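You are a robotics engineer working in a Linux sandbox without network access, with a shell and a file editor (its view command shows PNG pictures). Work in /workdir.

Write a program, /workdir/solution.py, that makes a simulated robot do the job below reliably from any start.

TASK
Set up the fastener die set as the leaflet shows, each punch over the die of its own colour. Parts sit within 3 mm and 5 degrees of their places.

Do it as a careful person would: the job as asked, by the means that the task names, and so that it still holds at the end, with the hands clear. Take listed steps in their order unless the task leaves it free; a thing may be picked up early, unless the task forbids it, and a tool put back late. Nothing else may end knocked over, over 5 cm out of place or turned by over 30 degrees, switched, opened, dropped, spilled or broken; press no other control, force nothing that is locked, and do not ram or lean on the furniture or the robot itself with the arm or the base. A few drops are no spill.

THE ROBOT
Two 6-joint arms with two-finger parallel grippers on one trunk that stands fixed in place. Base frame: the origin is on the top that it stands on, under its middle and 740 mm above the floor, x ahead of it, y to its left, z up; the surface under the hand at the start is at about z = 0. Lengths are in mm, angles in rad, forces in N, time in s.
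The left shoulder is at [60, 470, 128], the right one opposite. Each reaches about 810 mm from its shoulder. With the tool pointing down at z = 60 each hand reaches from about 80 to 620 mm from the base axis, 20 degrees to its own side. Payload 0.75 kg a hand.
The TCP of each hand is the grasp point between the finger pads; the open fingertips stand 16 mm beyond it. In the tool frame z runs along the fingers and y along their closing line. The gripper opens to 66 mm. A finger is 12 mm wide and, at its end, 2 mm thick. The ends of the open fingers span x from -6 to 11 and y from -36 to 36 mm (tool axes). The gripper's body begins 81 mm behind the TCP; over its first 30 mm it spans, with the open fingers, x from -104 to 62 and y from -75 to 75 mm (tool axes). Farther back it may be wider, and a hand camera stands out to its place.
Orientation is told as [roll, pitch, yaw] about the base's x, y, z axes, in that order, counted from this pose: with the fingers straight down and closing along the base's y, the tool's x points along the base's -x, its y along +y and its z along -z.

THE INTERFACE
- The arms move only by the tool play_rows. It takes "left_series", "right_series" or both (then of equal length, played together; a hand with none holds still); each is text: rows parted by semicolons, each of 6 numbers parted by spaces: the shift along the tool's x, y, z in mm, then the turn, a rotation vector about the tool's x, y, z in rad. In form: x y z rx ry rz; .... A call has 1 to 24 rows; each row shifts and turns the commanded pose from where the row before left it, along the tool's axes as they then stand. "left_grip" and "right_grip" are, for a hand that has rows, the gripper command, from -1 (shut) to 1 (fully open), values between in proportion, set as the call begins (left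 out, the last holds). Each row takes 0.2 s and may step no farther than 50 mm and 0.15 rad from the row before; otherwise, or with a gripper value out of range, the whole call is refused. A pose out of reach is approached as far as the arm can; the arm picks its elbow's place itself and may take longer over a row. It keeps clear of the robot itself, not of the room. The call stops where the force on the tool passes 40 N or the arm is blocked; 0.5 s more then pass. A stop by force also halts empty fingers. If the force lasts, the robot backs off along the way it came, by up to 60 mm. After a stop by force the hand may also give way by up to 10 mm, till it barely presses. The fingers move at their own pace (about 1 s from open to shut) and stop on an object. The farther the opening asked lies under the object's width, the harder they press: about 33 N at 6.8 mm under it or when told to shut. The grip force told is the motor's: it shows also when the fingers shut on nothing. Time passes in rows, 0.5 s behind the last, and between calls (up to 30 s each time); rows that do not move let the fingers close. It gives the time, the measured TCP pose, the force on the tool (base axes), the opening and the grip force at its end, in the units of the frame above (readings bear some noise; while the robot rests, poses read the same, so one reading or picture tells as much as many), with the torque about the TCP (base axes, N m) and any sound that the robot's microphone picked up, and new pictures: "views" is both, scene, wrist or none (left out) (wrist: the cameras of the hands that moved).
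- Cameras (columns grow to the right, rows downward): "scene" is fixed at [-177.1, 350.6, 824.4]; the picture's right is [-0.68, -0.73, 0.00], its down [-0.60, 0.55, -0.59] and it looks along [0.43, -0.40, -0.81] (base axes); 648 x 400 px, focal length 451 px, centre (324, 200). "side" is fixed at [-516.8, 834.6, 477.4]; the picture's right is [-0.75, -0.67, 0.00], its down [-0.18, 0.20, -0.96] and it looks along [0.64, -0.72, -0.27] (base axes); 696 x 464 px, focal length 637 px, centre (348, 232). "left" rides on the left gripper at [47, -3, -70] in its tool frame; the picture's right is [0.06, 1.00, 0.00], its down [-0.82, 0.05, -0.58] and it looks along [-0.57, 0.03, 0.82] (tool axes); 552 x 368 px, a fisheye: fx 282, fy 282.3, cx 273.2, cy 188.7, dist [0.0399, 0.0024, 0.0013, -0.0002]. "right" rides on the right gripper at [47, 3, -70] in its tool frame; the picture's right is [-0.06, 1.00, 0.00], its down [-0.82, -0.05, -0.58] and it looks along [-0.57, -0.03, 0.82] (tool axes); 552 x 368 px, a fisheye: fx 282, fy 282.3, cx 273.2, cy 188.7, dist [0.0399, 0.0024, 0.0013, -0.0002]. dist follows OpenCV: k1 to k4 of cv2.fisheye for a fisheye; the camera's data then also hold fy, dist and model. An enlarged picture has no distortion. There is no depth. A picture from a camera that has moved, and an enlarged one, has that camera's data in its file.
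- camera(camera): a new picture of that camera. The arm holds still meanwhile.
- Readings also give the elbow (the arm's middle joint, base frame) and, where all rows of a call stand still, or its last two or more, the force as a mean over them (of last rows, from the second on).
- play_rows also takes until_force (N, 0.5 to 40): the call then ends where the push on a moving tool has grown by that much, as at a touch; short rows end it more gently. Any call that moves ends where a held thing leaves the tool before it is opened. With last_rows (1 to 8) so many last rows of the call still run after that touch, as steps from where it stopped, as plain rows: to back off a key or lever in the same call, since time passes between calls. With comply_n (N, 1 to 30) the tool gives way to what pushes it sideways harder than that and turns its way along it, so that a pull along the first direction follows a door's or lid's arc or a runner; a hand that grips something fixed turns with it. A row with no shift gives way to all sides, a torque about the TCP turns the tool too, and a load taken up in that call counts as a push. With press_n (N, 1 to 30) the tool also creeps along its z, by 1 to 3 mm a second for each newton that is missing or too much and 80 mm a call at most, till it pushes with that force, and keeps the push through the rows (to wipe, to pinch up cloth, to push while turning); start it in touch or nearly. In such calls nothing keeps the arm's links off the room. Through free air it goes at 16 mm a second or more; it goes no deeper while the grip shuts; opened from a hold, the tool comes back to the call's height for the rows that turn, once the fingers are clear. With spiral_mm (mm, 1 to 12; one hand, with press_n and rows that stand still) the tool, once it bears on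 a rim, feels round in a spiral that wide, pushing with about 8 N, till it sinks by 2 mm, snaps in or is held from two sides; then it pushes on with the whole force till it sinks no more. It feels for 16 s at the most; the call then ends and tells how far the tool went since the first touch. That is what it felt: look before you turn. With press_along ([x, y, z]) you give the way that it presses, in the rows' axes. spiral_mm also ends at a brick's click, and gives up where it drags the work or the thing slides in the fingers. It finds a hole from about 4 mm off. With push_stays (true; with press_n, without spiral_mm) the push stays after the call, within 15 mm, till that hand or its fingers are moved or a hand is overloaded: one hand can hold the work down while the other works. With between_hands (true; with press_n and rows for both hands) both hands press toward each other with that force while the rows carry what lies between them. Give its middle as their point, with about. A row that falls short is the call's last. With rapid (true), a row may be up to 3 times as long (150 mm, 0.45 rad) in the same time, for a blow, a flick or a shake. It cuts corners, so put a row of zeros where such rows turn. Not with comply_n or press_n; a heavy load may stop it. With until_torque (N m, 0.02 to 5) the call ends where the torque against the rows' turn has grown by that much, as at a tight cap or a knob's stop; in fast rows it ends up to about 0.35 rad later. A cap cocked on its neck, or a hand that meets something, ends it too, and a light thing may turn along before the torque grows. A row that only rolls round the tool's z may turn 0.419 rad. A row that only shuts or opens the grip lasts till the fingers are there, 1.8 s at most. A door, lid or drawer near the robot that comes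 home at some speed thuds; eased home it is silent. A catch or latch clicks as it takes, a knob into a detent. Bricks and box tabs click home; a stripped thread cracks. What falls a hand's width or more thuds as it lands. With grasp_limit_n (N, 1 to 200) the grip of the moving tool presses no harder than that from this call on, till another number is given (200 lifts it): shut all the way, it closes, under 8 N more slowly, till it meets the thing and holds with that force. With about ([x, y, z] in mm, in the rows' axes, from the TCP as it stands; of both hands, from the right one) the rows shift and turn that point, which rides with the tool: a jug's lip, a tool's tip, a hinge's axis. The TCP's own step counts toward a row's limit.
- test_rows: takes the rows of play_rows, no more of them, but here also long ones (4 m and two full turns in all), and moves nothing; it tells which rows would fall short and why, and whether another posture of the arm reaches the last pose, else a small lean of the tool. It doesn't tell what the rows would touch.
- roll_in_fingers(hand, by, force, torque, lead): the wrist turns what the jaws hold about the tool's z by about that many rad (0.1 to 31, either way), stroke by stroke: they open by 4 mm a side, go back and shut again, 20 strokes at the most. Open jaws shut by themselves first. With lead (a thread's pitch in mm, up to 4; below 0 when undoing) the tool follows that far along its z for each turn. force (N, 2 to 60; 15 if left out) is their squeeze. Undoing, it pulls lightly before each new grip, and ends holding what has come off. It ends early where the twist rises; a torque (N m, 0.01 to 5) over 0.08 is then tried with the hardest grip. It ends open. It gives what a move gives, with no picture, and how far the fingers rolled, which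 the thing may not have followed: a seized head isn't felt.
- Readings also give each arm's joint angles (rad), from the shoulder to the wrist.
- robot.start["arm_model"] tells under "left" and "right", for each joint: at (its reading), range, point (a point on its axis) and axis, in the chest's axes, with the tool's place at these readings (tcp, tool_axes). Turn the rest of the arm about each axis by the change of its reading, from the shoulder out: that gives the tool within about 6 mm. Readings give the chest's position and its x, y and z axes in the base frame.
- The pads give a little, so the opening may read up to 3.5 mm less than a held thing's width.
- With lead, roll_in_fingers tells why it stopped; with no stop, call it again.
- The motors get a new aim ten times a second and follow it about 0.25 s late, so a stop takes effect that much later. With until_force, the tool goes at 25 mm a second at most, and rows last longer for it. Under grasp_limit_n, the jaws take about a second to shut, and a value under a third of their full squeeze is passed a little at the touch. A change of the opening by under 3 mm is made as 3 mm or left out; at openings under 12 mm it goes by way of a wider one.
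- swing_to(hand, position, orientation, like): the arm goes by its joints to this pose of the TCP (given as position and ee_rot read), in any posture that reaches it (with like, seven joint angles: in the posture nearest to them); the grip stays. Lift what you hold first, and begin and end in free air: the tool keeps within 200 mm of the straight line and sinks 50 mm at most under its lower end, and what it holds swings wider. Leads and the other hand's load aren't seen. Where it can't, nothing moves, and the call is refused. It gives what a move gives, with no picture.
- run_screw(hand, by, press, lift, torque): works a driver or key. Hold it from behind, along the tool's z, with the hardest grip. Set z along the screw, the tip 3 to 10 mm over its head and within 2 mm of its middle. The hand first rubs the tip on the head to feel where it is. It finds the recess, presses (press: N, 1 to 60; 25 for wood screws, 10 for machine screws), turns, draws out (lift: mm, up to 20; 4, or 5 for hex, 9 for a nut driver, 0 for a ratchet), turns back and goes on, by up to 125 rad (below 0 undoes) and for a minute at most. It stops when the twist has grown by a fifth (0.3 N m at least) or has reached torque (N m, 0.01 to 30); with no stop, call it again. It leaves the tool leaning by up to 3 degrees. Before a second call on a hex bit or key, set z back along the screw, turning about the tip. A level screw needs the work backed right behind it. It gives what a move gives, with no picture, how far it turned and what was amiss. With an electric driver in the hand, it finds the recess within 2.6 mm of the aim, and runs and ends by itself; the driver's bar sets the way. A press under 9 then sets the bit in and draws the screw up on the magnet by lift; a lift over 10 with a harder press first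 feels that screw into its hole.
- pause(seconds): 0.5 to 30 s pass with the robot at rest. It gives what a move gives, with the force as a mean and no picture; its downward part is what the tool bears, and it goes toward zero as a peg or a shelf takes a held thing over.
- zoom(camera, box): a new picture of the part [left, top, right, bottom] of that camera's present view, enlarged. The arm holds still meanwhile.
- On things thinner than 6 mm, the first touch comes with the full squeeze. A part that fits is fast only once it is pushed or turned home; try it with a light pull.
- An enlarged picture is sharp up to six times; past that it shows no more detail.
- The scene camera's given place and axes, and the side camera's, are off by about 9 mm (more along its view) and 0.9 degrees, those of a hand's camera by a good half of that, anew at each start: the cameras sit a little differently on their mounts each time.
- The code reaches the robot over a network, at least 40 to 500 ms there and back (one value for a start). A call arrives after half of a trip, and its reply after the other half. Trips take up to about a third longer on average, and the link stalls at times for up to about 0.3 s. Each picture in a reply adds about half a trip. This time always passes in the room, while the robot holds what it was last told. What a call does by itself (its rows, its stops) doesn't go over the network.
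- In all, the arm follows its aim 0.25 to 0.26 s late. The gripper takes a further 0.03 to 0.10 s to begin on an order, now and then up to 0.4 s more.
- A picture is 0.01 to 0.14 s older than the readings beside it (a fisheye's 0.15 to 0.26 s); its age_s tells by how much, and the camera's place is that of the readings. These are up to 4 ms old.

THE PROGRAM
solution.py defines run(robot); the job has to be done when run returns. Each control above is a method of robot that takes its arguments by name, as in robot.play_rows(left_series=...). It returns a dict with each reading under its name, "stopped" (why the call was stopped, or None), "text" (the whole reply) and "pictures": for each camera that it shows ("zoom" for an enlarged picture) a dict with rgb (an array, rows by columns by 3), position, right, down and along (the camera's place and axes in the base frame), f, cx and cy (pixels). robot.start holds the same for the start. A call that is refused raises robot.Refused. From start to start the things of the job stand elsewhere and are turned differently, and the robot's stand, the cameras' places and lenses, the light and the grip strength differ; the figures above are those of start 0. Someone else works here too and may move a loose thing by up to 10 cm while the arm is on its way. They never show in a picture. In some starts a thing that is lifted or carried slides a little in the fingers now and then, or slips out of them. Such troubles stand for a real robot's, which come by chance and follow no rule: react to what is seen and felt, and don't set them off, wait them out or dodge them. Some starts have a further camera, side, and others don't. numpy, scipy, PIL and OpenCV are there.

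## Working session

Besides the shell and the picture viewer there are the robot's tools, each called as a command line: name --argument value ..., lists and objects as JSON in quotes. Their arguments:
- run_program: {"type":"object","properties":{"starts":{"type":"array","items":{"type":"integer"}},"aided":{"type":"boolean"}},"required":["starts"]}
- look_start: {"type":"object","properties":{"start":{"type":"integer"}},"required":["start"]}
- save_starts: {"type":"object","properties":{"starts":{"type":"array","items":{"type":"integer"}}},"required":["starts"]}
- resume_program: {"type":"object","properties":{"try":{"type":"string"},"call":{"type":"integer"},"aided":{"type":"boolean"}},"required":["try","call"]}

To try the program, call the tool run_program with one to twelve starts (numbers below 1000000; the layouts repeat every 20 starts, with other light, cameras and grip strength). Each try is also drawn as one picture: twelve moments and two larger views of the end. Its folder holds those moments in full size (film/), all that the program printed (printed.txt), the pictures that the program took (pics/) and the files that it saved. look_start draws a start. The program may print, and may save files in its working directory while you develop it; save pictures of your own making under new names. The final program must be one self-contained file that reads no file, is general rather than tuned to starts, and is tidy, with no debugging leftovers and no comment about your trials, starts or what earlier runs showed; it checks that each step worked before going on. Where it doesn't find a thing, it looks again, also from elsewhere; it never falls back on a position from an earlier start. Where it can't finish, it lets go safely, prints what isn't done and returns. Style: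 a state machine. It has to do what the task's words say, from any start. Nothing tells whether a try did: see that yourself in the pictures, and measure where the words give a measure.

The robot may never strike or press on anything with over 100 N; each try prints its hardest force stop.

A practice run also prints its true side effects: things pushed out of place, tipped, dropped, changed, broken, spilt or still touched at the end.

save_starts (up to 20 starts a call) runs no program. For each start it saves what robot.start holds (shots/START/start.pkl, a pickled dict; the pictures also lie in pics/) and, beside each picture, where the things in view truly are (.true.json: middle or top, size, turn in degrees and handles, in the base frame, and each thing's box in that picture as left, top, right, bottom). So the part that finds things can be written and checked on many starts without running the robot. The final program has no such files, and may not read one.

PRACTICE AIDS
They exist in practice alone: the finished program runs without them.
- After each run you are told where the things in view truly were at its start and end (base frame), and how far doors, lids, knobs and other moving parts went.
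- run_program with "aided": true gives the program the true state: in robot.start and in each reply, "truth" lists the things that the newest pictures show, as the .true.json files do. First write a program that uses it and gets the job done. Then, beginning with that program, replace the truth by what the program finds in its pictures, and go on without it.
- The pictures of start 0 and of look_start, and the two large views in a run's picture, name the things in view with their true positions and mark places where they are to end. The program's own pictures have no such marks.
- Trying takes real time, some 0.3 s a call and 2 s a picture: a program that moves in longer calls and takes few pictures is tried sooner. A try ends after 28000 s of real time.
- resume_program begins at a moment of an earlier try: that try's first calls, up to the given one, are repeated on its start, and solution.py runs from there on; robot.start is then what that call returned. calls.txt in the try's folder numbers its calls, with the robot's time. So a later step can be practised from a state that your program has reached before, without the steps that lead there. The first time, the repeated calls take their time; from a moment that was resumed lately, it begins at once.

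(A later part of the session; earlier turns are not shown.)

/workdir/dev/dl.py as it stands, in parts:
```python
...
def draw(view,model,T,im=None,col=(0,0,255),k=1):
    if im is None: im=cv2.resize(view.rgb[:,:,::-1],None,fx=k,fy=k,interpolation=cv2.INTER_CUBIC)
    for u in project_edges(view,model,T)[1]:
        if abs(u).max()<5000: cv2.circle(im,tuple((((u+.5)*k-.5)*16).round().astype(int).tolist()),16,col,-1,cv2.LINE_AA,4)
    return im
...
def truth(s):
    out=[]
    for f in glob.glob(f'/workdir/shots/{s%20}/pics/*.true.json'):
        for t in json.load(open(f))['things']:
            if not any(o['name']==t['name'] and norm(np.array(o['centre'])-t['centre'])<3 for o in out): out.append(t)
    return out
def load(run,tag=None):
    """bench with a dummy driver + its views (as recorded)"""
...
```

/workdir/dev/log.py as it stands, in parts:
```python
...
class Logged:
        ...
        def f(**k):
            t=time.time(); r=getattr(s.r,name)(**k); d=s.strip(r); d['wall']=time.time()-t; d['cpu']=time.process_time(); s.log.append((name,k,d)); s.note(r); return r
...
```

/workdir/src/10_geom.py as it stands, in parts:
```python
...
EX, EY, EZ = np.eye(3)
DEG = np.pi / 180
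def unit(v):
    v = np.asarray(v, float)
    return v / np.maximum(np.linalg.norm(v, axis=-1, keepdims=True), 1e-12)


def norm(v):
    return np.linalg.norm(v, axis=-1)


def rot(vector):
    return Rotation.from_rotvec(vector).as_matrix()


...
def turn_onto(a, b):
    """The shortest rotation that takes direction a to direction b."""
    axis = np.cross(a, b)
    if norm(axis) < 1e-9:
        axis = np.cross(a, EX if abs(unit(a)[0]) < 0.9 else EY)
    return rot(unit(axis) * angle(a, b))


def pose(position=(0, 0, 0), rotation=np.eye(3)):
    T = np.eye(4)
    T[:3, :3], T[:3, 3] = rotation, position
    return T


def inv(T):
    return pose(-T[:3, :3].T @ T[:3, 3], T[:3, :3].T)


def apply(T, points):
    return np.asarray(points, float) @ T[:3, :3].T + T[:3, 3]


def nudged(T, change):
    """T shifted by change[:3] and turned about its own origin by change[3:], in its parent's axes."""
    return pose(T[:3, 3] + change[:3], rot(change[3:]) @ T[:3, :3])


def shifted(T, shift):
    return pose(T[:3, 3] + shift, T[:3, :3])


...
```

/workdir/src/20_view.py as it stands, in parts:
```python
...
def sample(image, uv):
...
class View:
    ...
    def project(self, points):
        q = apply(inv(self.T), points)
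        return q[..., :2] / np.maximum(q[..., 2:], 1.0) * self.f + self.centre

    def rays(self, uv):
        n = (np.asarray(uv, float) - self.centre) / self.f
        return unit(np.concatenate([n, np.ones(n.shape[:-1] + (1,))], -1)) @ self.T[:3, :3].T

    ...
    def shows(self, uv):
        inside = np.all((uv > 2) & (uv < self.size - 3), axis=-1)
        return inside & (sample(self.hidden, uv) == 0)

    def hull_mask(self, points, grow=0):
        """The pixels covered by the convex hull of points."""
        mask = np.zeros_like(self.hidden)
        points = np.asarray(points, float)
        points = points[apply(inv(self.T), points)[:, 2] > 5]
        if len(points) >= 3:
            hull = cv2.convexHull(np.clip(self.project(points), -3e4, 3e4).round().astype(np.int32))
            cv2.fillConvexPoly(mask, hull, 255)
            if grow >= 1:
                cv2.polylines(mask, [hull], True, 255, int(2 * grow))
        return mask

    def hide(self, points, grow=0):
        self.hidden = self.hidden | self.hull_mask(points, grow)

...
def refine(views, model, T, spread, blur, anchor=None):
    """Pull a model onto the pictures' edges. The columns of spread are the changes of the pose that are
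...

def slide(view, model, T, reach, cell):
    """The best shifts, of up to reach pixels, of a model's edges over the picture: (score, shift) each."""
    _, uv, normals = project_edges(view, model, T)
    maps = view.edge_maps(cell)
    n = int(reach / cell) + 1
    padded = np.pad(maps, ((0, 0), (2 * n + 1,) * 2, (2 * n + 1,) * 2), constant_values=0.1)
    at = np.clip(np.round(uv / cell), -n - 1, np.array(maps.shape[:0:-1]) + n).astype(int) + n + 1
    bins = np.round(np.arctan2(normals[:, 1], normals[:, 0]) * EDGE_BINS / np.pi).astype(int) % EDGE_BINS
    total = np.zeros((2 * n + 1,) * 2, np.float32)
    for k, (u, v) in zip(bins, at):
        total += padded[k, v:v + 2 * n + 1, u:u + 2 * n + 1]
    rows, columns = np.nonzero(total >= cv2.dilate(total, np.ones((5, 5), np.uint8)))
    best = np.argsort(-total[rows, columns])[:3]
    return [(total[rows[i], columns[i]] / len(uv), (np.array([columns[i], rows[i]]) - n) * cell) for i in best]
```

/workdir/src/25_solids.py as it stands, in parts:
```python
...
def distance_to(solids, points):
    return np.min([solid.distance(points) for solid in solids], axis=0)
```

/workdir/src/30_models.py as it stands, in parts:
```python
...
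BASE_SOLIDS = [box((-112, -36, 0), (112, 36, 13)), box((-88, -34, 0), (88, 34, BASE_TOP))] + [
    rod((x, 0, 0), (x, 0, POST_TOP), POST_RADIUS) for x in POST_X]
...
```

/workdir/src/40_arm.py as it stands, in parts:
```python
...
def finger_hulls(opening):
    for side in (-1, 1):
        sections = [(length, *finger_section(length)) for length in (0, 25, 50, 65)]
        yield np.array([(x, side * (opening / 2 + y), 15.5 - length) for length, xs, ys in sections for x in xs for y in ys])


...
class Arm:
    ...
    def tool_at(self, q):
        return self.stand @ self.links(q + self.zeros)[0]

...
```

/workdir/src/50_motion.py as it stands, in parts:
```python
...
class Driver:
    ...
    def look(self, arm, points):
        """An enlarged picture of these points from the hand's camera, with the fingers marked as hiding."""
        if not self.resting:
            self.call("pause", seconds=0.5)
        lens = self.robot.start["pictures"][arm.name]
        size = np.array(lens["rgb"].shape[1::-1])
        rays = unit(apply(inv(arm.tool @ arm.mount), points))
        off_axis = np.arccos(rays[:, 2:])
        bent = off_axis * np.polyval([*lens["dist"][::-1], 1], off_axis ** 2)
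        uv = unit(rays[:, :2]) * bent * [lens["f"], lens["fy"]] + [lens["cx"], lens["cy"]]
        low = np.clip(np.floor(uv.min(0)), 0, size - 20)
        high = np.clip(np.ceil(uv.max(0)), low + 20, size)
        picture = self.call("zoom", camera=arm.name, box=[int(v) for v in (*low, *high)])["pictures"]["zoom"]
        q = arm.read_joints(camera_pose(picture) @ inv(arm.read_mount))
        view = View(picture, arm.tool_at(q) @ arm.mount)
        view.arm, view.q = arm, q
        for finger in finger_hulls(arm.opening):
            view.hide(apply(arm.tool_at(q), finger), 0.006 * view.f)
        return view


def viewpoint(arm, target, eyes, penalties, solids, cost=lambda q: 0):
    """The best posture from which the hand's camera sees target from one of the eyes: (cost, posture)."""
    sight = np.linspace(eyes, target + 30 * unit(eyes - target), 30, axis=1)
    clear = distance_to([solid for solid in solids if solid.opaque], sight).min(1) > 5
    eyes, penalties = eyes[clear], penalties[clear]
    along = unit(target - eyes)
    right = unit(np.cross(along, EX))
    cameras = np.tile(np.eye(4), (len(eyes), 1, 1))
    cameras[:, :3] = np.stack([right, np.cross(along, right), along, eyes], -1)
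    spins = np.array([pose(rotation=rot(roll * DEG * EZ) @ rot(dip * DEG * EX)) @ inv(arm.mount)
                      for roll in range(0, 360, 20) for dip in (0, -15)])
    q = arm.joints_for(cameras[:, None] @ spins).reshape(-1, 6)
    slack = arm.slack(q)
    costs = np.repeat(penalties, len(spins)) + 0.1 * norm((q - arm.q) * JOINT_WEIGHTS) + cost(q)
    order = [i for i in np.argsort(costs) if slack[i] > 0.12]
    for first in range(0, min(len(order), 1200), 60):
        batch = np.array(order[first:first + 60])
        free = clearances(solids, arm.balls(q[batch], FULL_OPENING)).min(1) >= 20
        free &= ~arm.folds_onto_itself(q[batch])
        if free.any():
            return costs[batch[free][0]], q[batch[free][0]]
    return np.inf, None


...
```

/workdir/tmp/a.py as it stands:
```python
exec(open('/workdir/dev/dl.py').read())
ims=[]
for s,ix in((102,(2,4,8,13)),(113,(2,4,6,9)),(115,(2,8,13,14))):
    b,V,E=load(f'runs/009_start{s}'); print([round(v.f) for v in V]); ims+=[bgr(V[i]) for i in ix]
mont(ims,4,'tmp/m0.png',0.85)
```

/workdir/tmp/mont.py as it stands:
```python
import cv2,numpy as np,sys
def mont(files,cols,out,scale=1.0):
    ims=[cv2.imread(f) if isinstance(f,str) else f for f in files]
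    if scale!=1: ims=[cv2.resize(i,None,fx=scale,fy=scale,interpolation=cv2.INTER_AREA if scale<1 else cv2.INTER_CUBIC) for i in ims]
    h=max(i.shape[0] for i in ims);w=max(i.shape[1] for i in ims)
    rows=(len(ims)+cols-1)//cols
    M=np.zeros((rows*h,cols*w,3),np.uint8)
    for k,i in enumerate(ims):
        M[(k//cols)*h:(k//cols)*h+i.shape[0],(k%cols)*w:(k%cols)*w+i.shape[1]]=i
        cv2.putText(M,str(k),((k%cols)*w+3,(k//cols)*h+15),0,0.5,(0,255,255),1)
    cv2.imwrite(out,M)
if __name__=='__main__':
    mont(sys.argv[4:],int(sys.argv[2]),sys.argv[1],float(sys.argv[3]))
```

View /workdir/tmp/a.png

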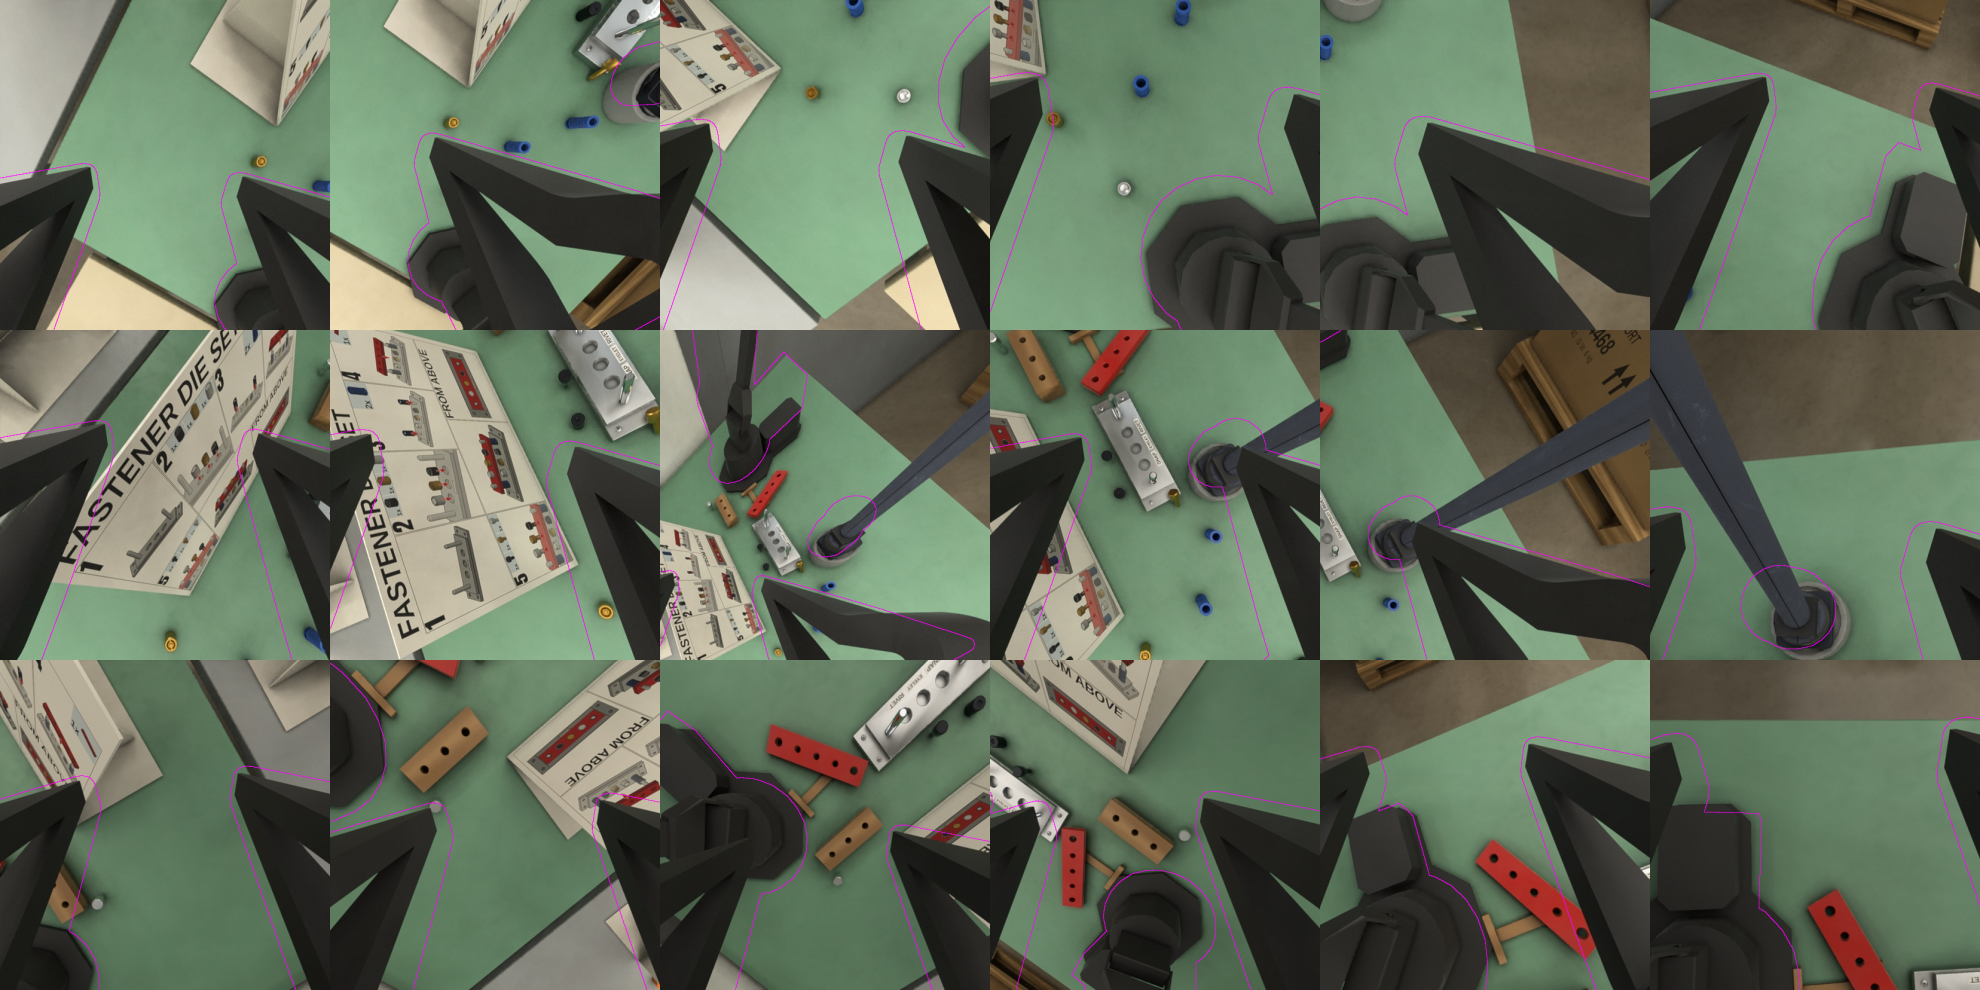

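```bash
cd /workdir && python - <<'E'
import re
s=open('src/20_view.py').read()
old=s[s.index('        points = np.asarray(points, float)\n        points = points[apply'):s.index('            cv2.fillConvexPoly(mask, hull, 255)')]
new='''        depth = apply(inv(self.T), points)[:, 2] - 10
        front = depth > 0
        share = depth[front, None, None] / (depth[front, None, None] - depth[~front, None])
        cuts = points[front, None] + share * (points[~front] - points[front, None])
        points = np.vstack([points[front], cuts.reshape(-1, 3)])
        if len(points) >= 3:
            hull = cv2.convexHull(np.clip(self.project(points), -1e5, 1e5).round().astype(np.int32))
'''
open('src/20_view.py','w').write(s.replace(old,new))
exec(open('dev/dl.py').read())
b,V,E=load('runs/009_start102',[0])
a=b.arms[0]
for h in finger_hulls(0):
    c=apply(inv(a.mount),h); print((c[:,:2]/c[:,2:]).round(2).tolist())
ims=[]
for s in (102,108,110,111,113,115):
    b,V,E=load(f'runs/009_start{s}')
    for arm in b.arms:
        t=[v.tones[::2,::2][v.hidden[::2,::2]==0] for v in V if v.arm is arm]
        if not t: continue
        t=np.vstack(t)
        H=np.histogram2d(t[:,1],t[:,2],bins=240,range=[(-.7,.5),(-.6,.8)])[0][::-1]
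        im=cv2.applyColorMap((np.log1p(H)/np.log(3000)*255).clip(0,255).astype(np.uint8),cv2.COLORMAP_INFERNO)
        cv2.line(im,(0,100),(240,100),(90,90,90)); cv2.line(im,(103,0),(103,240),(90,90,90))
        g=t[t[:,1]>.13]; print(s,arm.name,np.percentile(g,[10,50,90],axis=0).T.round(2).tolist())
        ims.append(im)
mont(ims,6,'tmp/a.png',1.2)
E
```

```text
[[0.0, -0.1], [-0.01, -0.1], [0.01, -0.2], [-0.0, -0.2], [-0.03, 0.17], [-0.17, 0.16], [-0.02, -0.12], [-0.18, -0.13], [-0.08, 0.54], [-0.39, 0.53], [-0.07, 0.02], [-0.56, -0.0], [-0.13, 0.83], [-0.51, 0.83], [-0.15, 0.22], [-0.94, 0.19]]
[[0.0, -0.1], [0.02, -0.1], [0.01, -0.2], [0.03, -0.19], [0.03, 0.17], [0.16, 0.18], [0.06, -0.12], [0.22, -0.11], [0.06, 0.54], [0.35, 0.55], [0.15, 0.03], [0.61, 0.05], [0.08, 0.84], [0.45, 0.85], [0.27, 0.24], [1.0, 0.27]]
102 left [[4.86, 5.02, 5.15], [0.2, 0.21, 0.22], [-0.01, -0.01, -0.0]]
102 right [[4.7, 4.83, 4.95], [0.19, 0.2, 0.22], [-0.01, -0.0, 0.01]]
108 left [[4.67, 4.85, 4.97], [0.21, 0.22, 0.23], [0.01, 0.01, 0.02]]
108 right [[4.58, 4.75, 4.85], [0.2, 0.22, 0.24], [0.02, 0.02, 0.03]]
110 left [[4.83, 5.0, 5.1], [0.18, 0.2, 0.21], [0.01, 0.02, 0.02]]
110 right [[4.65, 4.8, 5.0], [0.18, 0.2, 0.22], [-0.02, -0.01, -0.0]]
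111 left [[4.89, 5.04, 5.14], [0.2, 0.21, 0.22], [-0.0, 0.0, 0.01]]
111 right [[4.75, 4.92, 5.01], [0.18, 0.2, 0.21], [0.0, 0.01, 0.02]]
113 left [[4.72, 4.93, 5.07], [0.2, 0.21, 0.23], [-0.07, -0.06, -0.05]]
113 right [[4.81, 5.03, 5.11], [0.2, 0.21, 0.22], [-0.07, -0.06, -0.06]]
115 left [[4.93, 5.08, 5.21], [0.18, 0.19, 0.2], [-0.05, -0.04, -0.04]]
115 right [[4.85, 5.0, 5.09], [0.18, 0.2, 0.22], [-0.07, -0.06, -0.05]]
```

View /workdir/tmp/a.png

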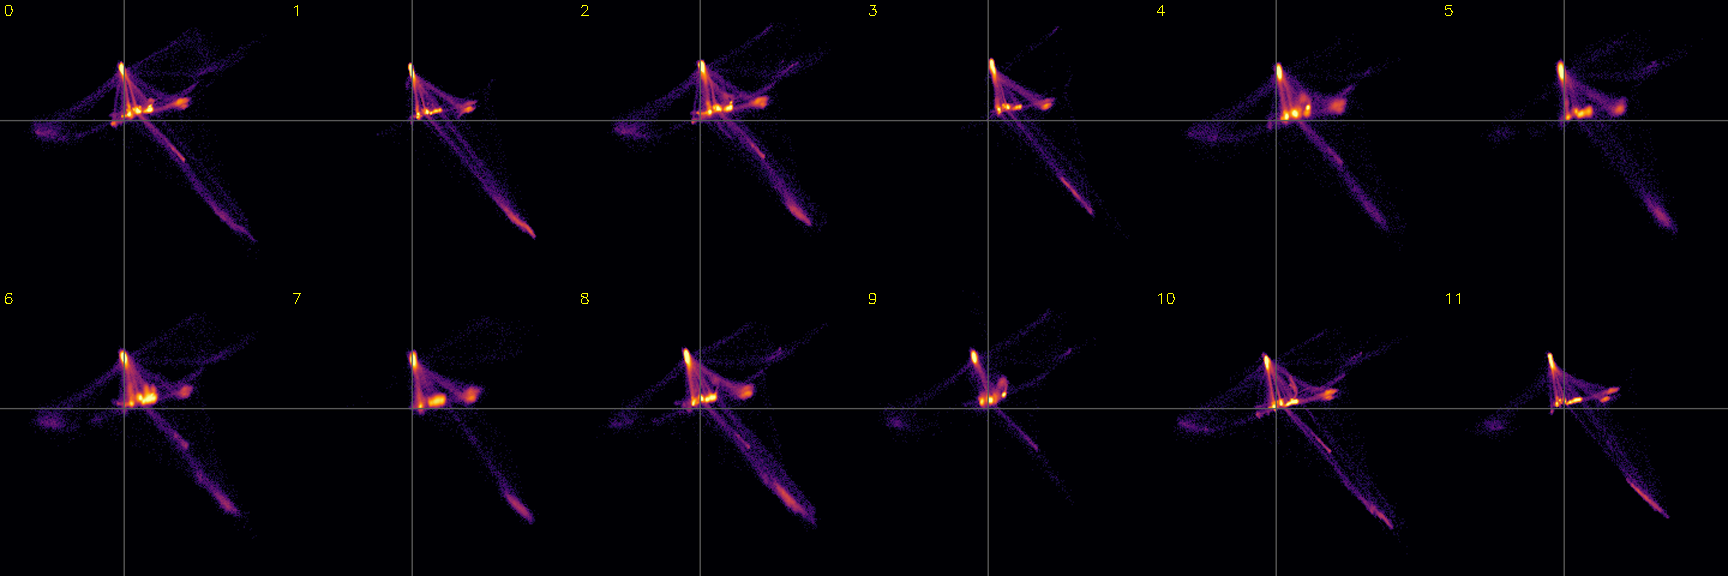

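```bash
cd /workdir && python - <<'E'
exec(open('dev/dl.py').read())
print([t for t in truth(2) if t['name'] in('eyelet punch','leaflet')])
for s in range(20):
    o=[]
    for n in ('leaflet','punch holder','plate rest','punch plate'):
        t=[t for t in truth(s) if t['name']==n]
        o.append(' '.join(str(int(v)) for v in t[0]['centre'])+' y%d t%s'%(t[0].get('yaw_deg',t[0].get('yaw',0)),t[0].get('tilt_deg',t[0].get('tilt',''))) if t else '-')
    print(s,len(truth(s)),' | '.join(o))
E
```

```text
[{'name': 'eyelet punch', 'centre': [88.0, 6.0, 16.0], 'size': [19.0, 19.0, 38.0], 'yaw': -74.0, 'tilt': 46, 'foot_top_z': [-6.0, 37.0], 'box': [343, 267, 355, 291]}, {'name': 'leaflet', 'centre': [364.0, -62.0, 133.0], 'size': [420.0, 193.0, 265.0], 'yaw': -91.0, 'tilt': 0, 'foot_top_z': [0.0, 265.0], 'box': [97, 149, 246, 366]}]
0 12 579 -61 133 y-86 t0 | 350 -240 17 y-90 t0 | 250 -270 6 y-90 t0 | 290 -374 7 y4 t0
1 12 650 -37 133 y-96 t0 | 400 -290 17 y-90 t0 | 330 -366 6 y-92 t0 | 330 -366 19 y-92 t0
2 12 364 -62 133 y-91 t0 | 200 -340 17 y-90 t0 | 92 -312 6 y-89 t0 | 57 -288 16 y29 t9
3 11 - | 417 -346 17 y-45 t0 | 368 -438 6 y-45 t0 | 397 -242 7 y-43 t0
4 12 656 -53 133 y-96 t0 | 400 -290 17 y-90 t0 | 300 -320 6 y-90 t0 | 206 -322 7 y110 t0
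5 12 542 -144 133 y-81 t0 | 300 -290 17 y-90 t0 | 186 -350 6 y-90 t0 | 225 -388 16 y86 t27
6 14 673 305 133 y135 t0 | 417 -276 17 y-45 t0 | 368 -368 6 y-45 t0 | 232 -318 7 y-42 t0
7 12 566 -64 133 y-83 t0 | 350 -340 17 y-90 t0 | 247 -373 6 y-89 t0 | 192 -256 13 y-170 t18
8 11 - | 200 -240 17 y-90 t0 | 100 -270 6 y-90 t0 | 69 -119 18 y-19 t8
9 12 623 -45 133 y-93 t0 | 400 -290 17 y-90 t0 | 290 -318 6 y-84 t0 | 237 -305 14 y-39 t5
10 15 673 305 133 y135 t0 | 417 -276 17 y-45 t0 | 288 -393 6 y-24 t0 | 290 -455 10 y105 t2
11 12 608 61 133 y-88 t0 | 400 -290 17 y-90 t0 | 211 -224 6 y-69 t0 | 459 -279 7 y-91 t0
12 12 633 -56 133 y-101 t0 | 400 -290 17 y-90 t0 | 329 -295 6 y-86 t0 | 267 -326 15 y171 t12
13 9 - | - | - | 83 252 13 y25 t18
14 12 367 118 133 y-46 t0 | 417 -276 17 y-45 t0 | 341 -395 6 y-36 t0 | 297 -402 16 y59 t14
15 12 533 -15 133 y-91 t0 | 337 -197 17 y-98 t0 | 201 -250 6 y-94 t0 | 201 -250 19 y-94 t0
16 12 616 -26 133 y-97 t0 | 400 -290 17 y-90 t0 | 231 -234 6 y-52 t0 | 116 -243 13 y-153 t4
17 13 673 305 133 y135 t0 | 417 -276 17 y-45 t0 | 287 -439 6 y-18 t0 | 351 -436 18 y175 t7
18 12 645 -39 133 y-89 t0 | 400 -290 17 y-90 t0 | 175 -192 6 y-53 t0 | 164 -216 19 y-71 t0
19 12 487 -67 133 y-86 t0 | 250 -340 17 y-90 t0 | 141 -308 6 y-90 t0 | 252 -127 7 y90 t0
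```

```bash
cd /workdir && sed -n 1,32p dev/e4.py
```

```text
@logged
def run(robot):
    d=Driver(robot); L,R=d.arms
    for a in d.arms: d.anchor(a)
    base=pose((260,-10,0),rot(-90*DEG*EZ)); cal=Calibration(d.arms,base)
    leaf=pose(np.array([579,-61,0])-96*heading(4*DEG),rot(-86*DEG*EZ))
    def room(arm,floor=0):
        o=L if arm is R else R
        return [TABLE.moved(pose(floor*EZ))]+TRUNK+L.stand_solids()+R.stand_solids()+o.moving_solids()+[s.moved(base) for s in BASE_SOLIDS]+[s.moved(leaf) for s in LEAFLET_SOLIDS]
    d.travel(R,np.array([0.3,-0.5,1.75,0,1.6,0]),room(R))
    a=L; seen=[]
    for k in range(6):
        eyes=dome(base[:3,3],(220,300,380),(0,20,35))
        c,q=viewpoint(a,base[:3,3]+40*EZ,eyes,np.zeros(len(eyes)),room(a,100)[1:]+[TABLE.moved(pose(50*EZ))],lambda q:-np.min([norm((q-s)*[1,1,1,1,1,.4]) for s in seen],0) if seen else 0)
        d.travel(a,q,room(a,50),66)
        v=d.look(a,apply(base,box_corners((-125,-50,0),(125,50,40))))
        T=cal.base
        if k==0:
            sc,sh=slide(v,base_edges,T,0.16*v.f,4)[0]; u=v.project(T[:3,3]); Rr=turn_onto(v.rays(u),v.rays(u+sh)); e=v.T[:3,3]
            T=pose(e,Rr)@pose(-e)@T
        f=max((refine([v],base_edges,T,[10,10,10,.05,.05,.05],b) for b in(2,4,7)),key=lambda f:f.support)
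        say('cal',q,'err',change_to(a.tool_at(q),a.tool)[:3],f.support,f.seen,change_to(cal.base,f.T)*[1,1,1,57,57,57])
        if f.support>.5: cal.add(a,v,f)
        seen.append(q)
    say(cal.base[:3,3],a.zeros*57.3)
    def tool(p,yaw,tilt=0):
        Rt=rot(yaw*EZ)@rot(tilt*EY)@TOOL_DOWN; return pose(np.array(p)-Rt@PAD,Rt)
    rng=np.random.default_rng(0)
    for p,yaw in(((260,24,130),-1),((250,300,80),0)):
        T=tool(p,yaw); d.travel(a,a.joints_for(T),room(a))
        for k in range(7):
            for i in range(4):
```

```bash
cd /workdir && python - <<'E'
s=open('src/50_motion.py').read()
i=s.index('def viewpoint(')
open('dev/old_viewpoint.py','w').write(s[i:])
s=s[:i]
s=s.replace("view.hide(apply(arm.tool_at(q), finger), 0.006 * view.f)","view.hide(apply(arm.tool_at(q), finger), 0.008 * view.f)")
open('src/50_motion.py','w').write(s)
E
cat > src/60_find.py <<'E'
# ---------------------------------------------------------------- finding things in pictures

# Each colour's green and warm tone, in light that leaves the table neither warm nor cold.
COLOURS = {"green": (0.2, 0), "grey": (0.03, 0.08), "wood": (0.07, 0.3), "brass": (0.22, 0.4),
           "red": (-0.35, 0.45), "blue": (-0.04, -0.3)}
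PLAN_CELL = 2.5
PLAN = np.dstack(np.meshgrid(np.arange(-500, 900, PLAN_CELL), np.arange(-650, 650, PLAN_CELL), 0)).astype(np.float32)


def table_tones(view):
    """The light, green and warm tone of the table in a view."""
    tones = view.tones[::4, ::4]
    green = tones[(tones[..., 1] > 0.15) & (np.abs(tones[..., 2]) < 0.12)]
    return np.median(green, axis=0) if len(green) > 200 else np.array([4.9, 0.2, -0.02])


def coloured(view, *names):
    """The pixels of a view that have one of the named colours; a dark grey is 'black'."""
    light, green, warm = cv2.split(view.tones - (table_tones(view) * [1, 0, 1]).astype(np.float32))
    nearest = np.argmin([(green - g) ** 2 + (warm - w) ** 2 for g, w in COLOURS.values()], axis=0)
    nearest[(nearest <= 1) & (light < -0.6)] = len(COLOURS)
    return np.array([name in names for name in (*COLOURS, "black")])[nearest].astype(np.float32)


def plan_of(views, colours, z):
    """A map of the table at height z: the share of the views that show one of the colours there, nan if unseen."""
    total, count = np.zeros((2,) + PLAN.shape[:2], np.float32)
    for view in views:
        uv = view.project(PLAN + z * EZ)
        shown = view.shows(uv)
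        total += sample(coloured(view, *colours), uv) * shown
        count += shown
    return np.where(count > 0, total / np.maximum(count, 1), np.nan)


def match_outline(inside, around, solids, count):
    """The poses on the table where the solids' outline has most of one map within it and of another around it."""
    inside, around = np.nan_to_num(inside, nan=0.3), np.nan_to_num(around, nan=0.3)
    n = int(max(norm(solid.hull()[:, :2]).max() for solid in solids) / PLAN_CELL) + 8
    grid = np.dstack(np.meshgrid(np.arange(-n, n + 1), np.arange(-n, n + 1), 1)) * PLAN_CELL
    best, best_yaw = np.zeros((2,) + inside.shape, np.float32)
    for yaw in np.arange(0, 180, 5) * DEG:
        away = distance_to(solids, grid @ rot(yaw * EZ))
        score = sum(cv2.filter2D(layer, -1, (zone / zone.sum()).astype(np.float32))
                    for layer, zone in ((inside, away < 0), (around, (away > 2) & (away < 16))))
        best_yaw[score > best] = yaw
        best = np.maximum(best, score)
    peaks = np.argwhere(best >= cv2.dilate(best, np.ones((13, 13), np.uint8)))
    peaks = peaks[np.argsort(-best[tuple(peaks.T)])[:count]]
    return [(best[i, j], pose(PLAN[i, j], rot(best_yaw[i, j] * EZ))) for i, j in peaks]


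def half_turned(T):
    return T @ np.diag([-1.0, -1, 1, 1])


def sight_base(view, T):
    """Fit the base in a view whose camera may be some degrees off, so that it only seems to be near T."""
    eye, guesses = view.T[:3, 3], []
    ray = T[:3, 3] - eye
    for spin, stretch in itertools.product(np.arange(-7.5, 8, 2.5), (-0.07, -0.035, 0, 0.035, 0.07)):
        guess = nudged(T, np.r_[stretch * ray, spin * DEG * unit(ray)])
        for score, shift in slide(view, base_edges, guess, 0.15 * view.f, 4):
            swing = turn_onto(ray, view.rays(view.project(T[:3, 3]) + shift))
            guesses.append((score, pose(eye, swing) @ shifted(guess, -eye)))
    guesses.sort(key=lambda guess: -guess[0])
    spread = [15] * 3 + [0.07] * 3
    fit = max((refine([view], base_edges, guess, spread, blur) for _, guess in guesses[:4] for blur in (2, 4)),
              key=lambda fit: fit.score)
    return polish([view], base_edges, fit, spread)


E
python - <<'E'
s=open('/workdir/src/20_view.py').read()
s=s.replace('''def slide(view''','''def polish(views, model, fit, spread, anchor=None, tries=10):
    """Try a fit again from poses that look much the same: close edges are easily taken for one another."""
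    anchor = fit.T if anchor is None else anchor
    spread = np.diag(spread) if np.ndim(spread) == 1 else spread
    for noise in np.random.default_rng(0).normal(size=(tries, spread.shape[1])):
        leeway = np.linalg.cholesky(np.linalg.inv(0.004 * spread.T @ fit.weight @ spread + np.eye(len(noise))))
        other = refine(views, model, nudged(fit.T, 0.7 * spread @ leeway @ noise), spread, 1.0, anchor)
        fit = max(fit, other, key=lambda fit: fit.score)
    return fit


def slide(view''')
open('/workdir/src/20_view.py','w').write(s)
E
cat > tmp/t.py <<'E'
exec(open('dev/dl.py').read())
ims=[]
for s in (102,108,110,111,113,115):
    b,V,E=load(f'runs/009_start{s}')
    o=[]
    for v in V:
        t=time.time()
        g=plan_of([v],('grey',),15)
        sc,T=match_outline(g,1-g,BASE_SOLIDS[:1],1)[0]
        t1=time.time()-t
        if sc>1.35:
            fs=[sight_base(v,X) for X in(T,half_turned(T))]; f=max(fs,key=lambda f:f.score)
            o.append('%d:%.2f(%.2f,%.2f s%.1f)'%(v.index,sc,fs[0].support,fs[1].support,f.seen))
            im=draw(v,base_edges,f.T); u=v.project(f.T[:3,3]).astype(int).clip(130,552-130); ims.append(im[u[1]-130:u[1]+130,u[0]-130:u[0]+130])
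            t2=time.time()-t
    print(s,*o,round(t1,2),round(t2,2))
mont(ims,7,'tmp/a.png')
E
python tmp/t.py
```

```text
102 0:1.55(0.27,0.27 s1.0) 1:1.49(0.32,0.30 s0.9) 2:1.40(0.19,0.22 s0.8) 4:1.40(0.14,0.11 s0.6) 5:1.48(0.18,0.21 s0.8) 6:1.44(0.28,0.29 s1.0) 7:1.48(0.65,0.81 s0.8) 8:1.85(0.62,0.66 s1.0) 9:1.88(0.71,0.81 s1.0) 10:1.45(0.21,0.22 s0.9) 11:1.40(0.12,0.11 s0.7) 12:1.53(0.28,0.29 s0.9) 13:1.53(0.32,0.33 s1.0) 14:1.67(0.67,0.71 s0.8) 15:1.44(0.33,0.42 s1.0) 16:1.40(0.15,0.22 s0.5) 17:1.44(0.12,0.14 s0.5) 1.28 1.68
108 0:1.35(0.18,0.32 s0.8) 1:1.47(0.63,0.75 s0.7) 2:1.39(0.18,0.22 s0.8) 4:1.38(0.15,0.12 s0.6) 5:1.40(0.19,0.26 s0.5) 6:1.38(0.34,0.43 s1.0) 7:1.48(0.42,0.41 s1.0) 8:1.61(0.65,0.71 s0.9) 9:1.86(0.67,0.76 s1.0) 10:1.64(0.68,0.75 s0.9) 11:1.39(0.13,0.11 s0.7) 12:1.46(0.37,0.38 s0.9) 13:1.50(0.31,0.30 s1.0) 16:1.40(0.15,0.21 s0.5) 1.26 1.6
110 0:1.47(0.29,0.34 s1.0) 1:1.56(0.32,0.31 s1.0) 3:1.57(0.30,0.30 s1.0) 5:1.38(0.21,0.25 s1.0) 6:1.39(0.33,0.34 s1.0) 7:1.40(0.67,0.86 s0.5) 8:1.84(0.69,0.75 s1.0) 9:1.79(0.74,0.82 s0.9) 10:1.48(0.30,0.27 s0.5) 12:1.40(0.42,0.48 s1.0) 13:1.56(0.66,0.45 s0.7) 14:1.63(0.77,0.83 s0.8) 15:1.85(0.71,0.74 s1.0) 16:1.41(0.26,0.24 s0.8) 17:1.39(0.29,0.29 s0.8) 1.42 1.87
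111 1:1.45(0.26,0.36 s0.6) 2:1.43(0.21,0.17 s0.9) 4:1.40(0.20,0.20 s1.0) 6:1.63(0.66,0.82 s0.7) 7:1.96(0.63,0.75 s1.0) 8:1.52(0.72,0.89 s0.7) 9:1.83(0.69,0.81 s0.9) 12:1.74(0.75,0.83 s0.9) 13:1.70(0.74,0.80 s0.8) 14:1.48(0.28,0.28 s0.9) 15:1.42(0.53,0.70 s0.2) 16:1.38(0.43,0.49 s0.9) 17:1.42(0.25,0.25 s1.0) 1.38 1.81
113 0:1.41(0.16,0.22 s0.7) 1:1.50(0.26,0.21 s1.0) 2:1.38(0.23,0.20 s0.6) 3:1.55(0.71,0.65 s0.7) 5:1.59(0.60,0.67 s0.7) 7:1.44(0.27,0.19 s0.5) 8:1.93(0.81,0.69 s1.0) 9:1.60(0.87,0.73 s0.8) 10:1.46(0.32,0.34 s0.9) 11:1.49(0.27,0.27 s1.0) 14:1.52(0.32,0.33 s1.0) 15:1.52(0.32,0.35 s1.0) 17:1.53(0.35,0.29 s0.9) 1.46 1.89
115 0:1.37(0.15,0.28 s0.8) 1:1.57(0.31,0.28 s1.0) 3:1.50(0.52,0.74 s0.6) 4:1.36(0.45,0.42 s0.8) 5:1.40(0.14,0.16 s0.8) 6:1.45(0.39,0.42 s1.0) 7:1.53(0.45,0.39 s1.0) 8:1.53(0.46,0.51 s1.0) 9:1.87(0.78,0.85 s1.0) 10:1.41(0.14,0.10 s0.7) 11:1.39(0.11,0.13 s0.8) 12:1.54(0.30,0.33 s1.0) 13:1.43(0.22,0.59 s0.8) 14:1.57(0.30,0.30 s0.6) 16:1.36(0.41,0.45 s0.8) 17:1.40(0.22,0.21 s0.8) 1.37 1.8
```

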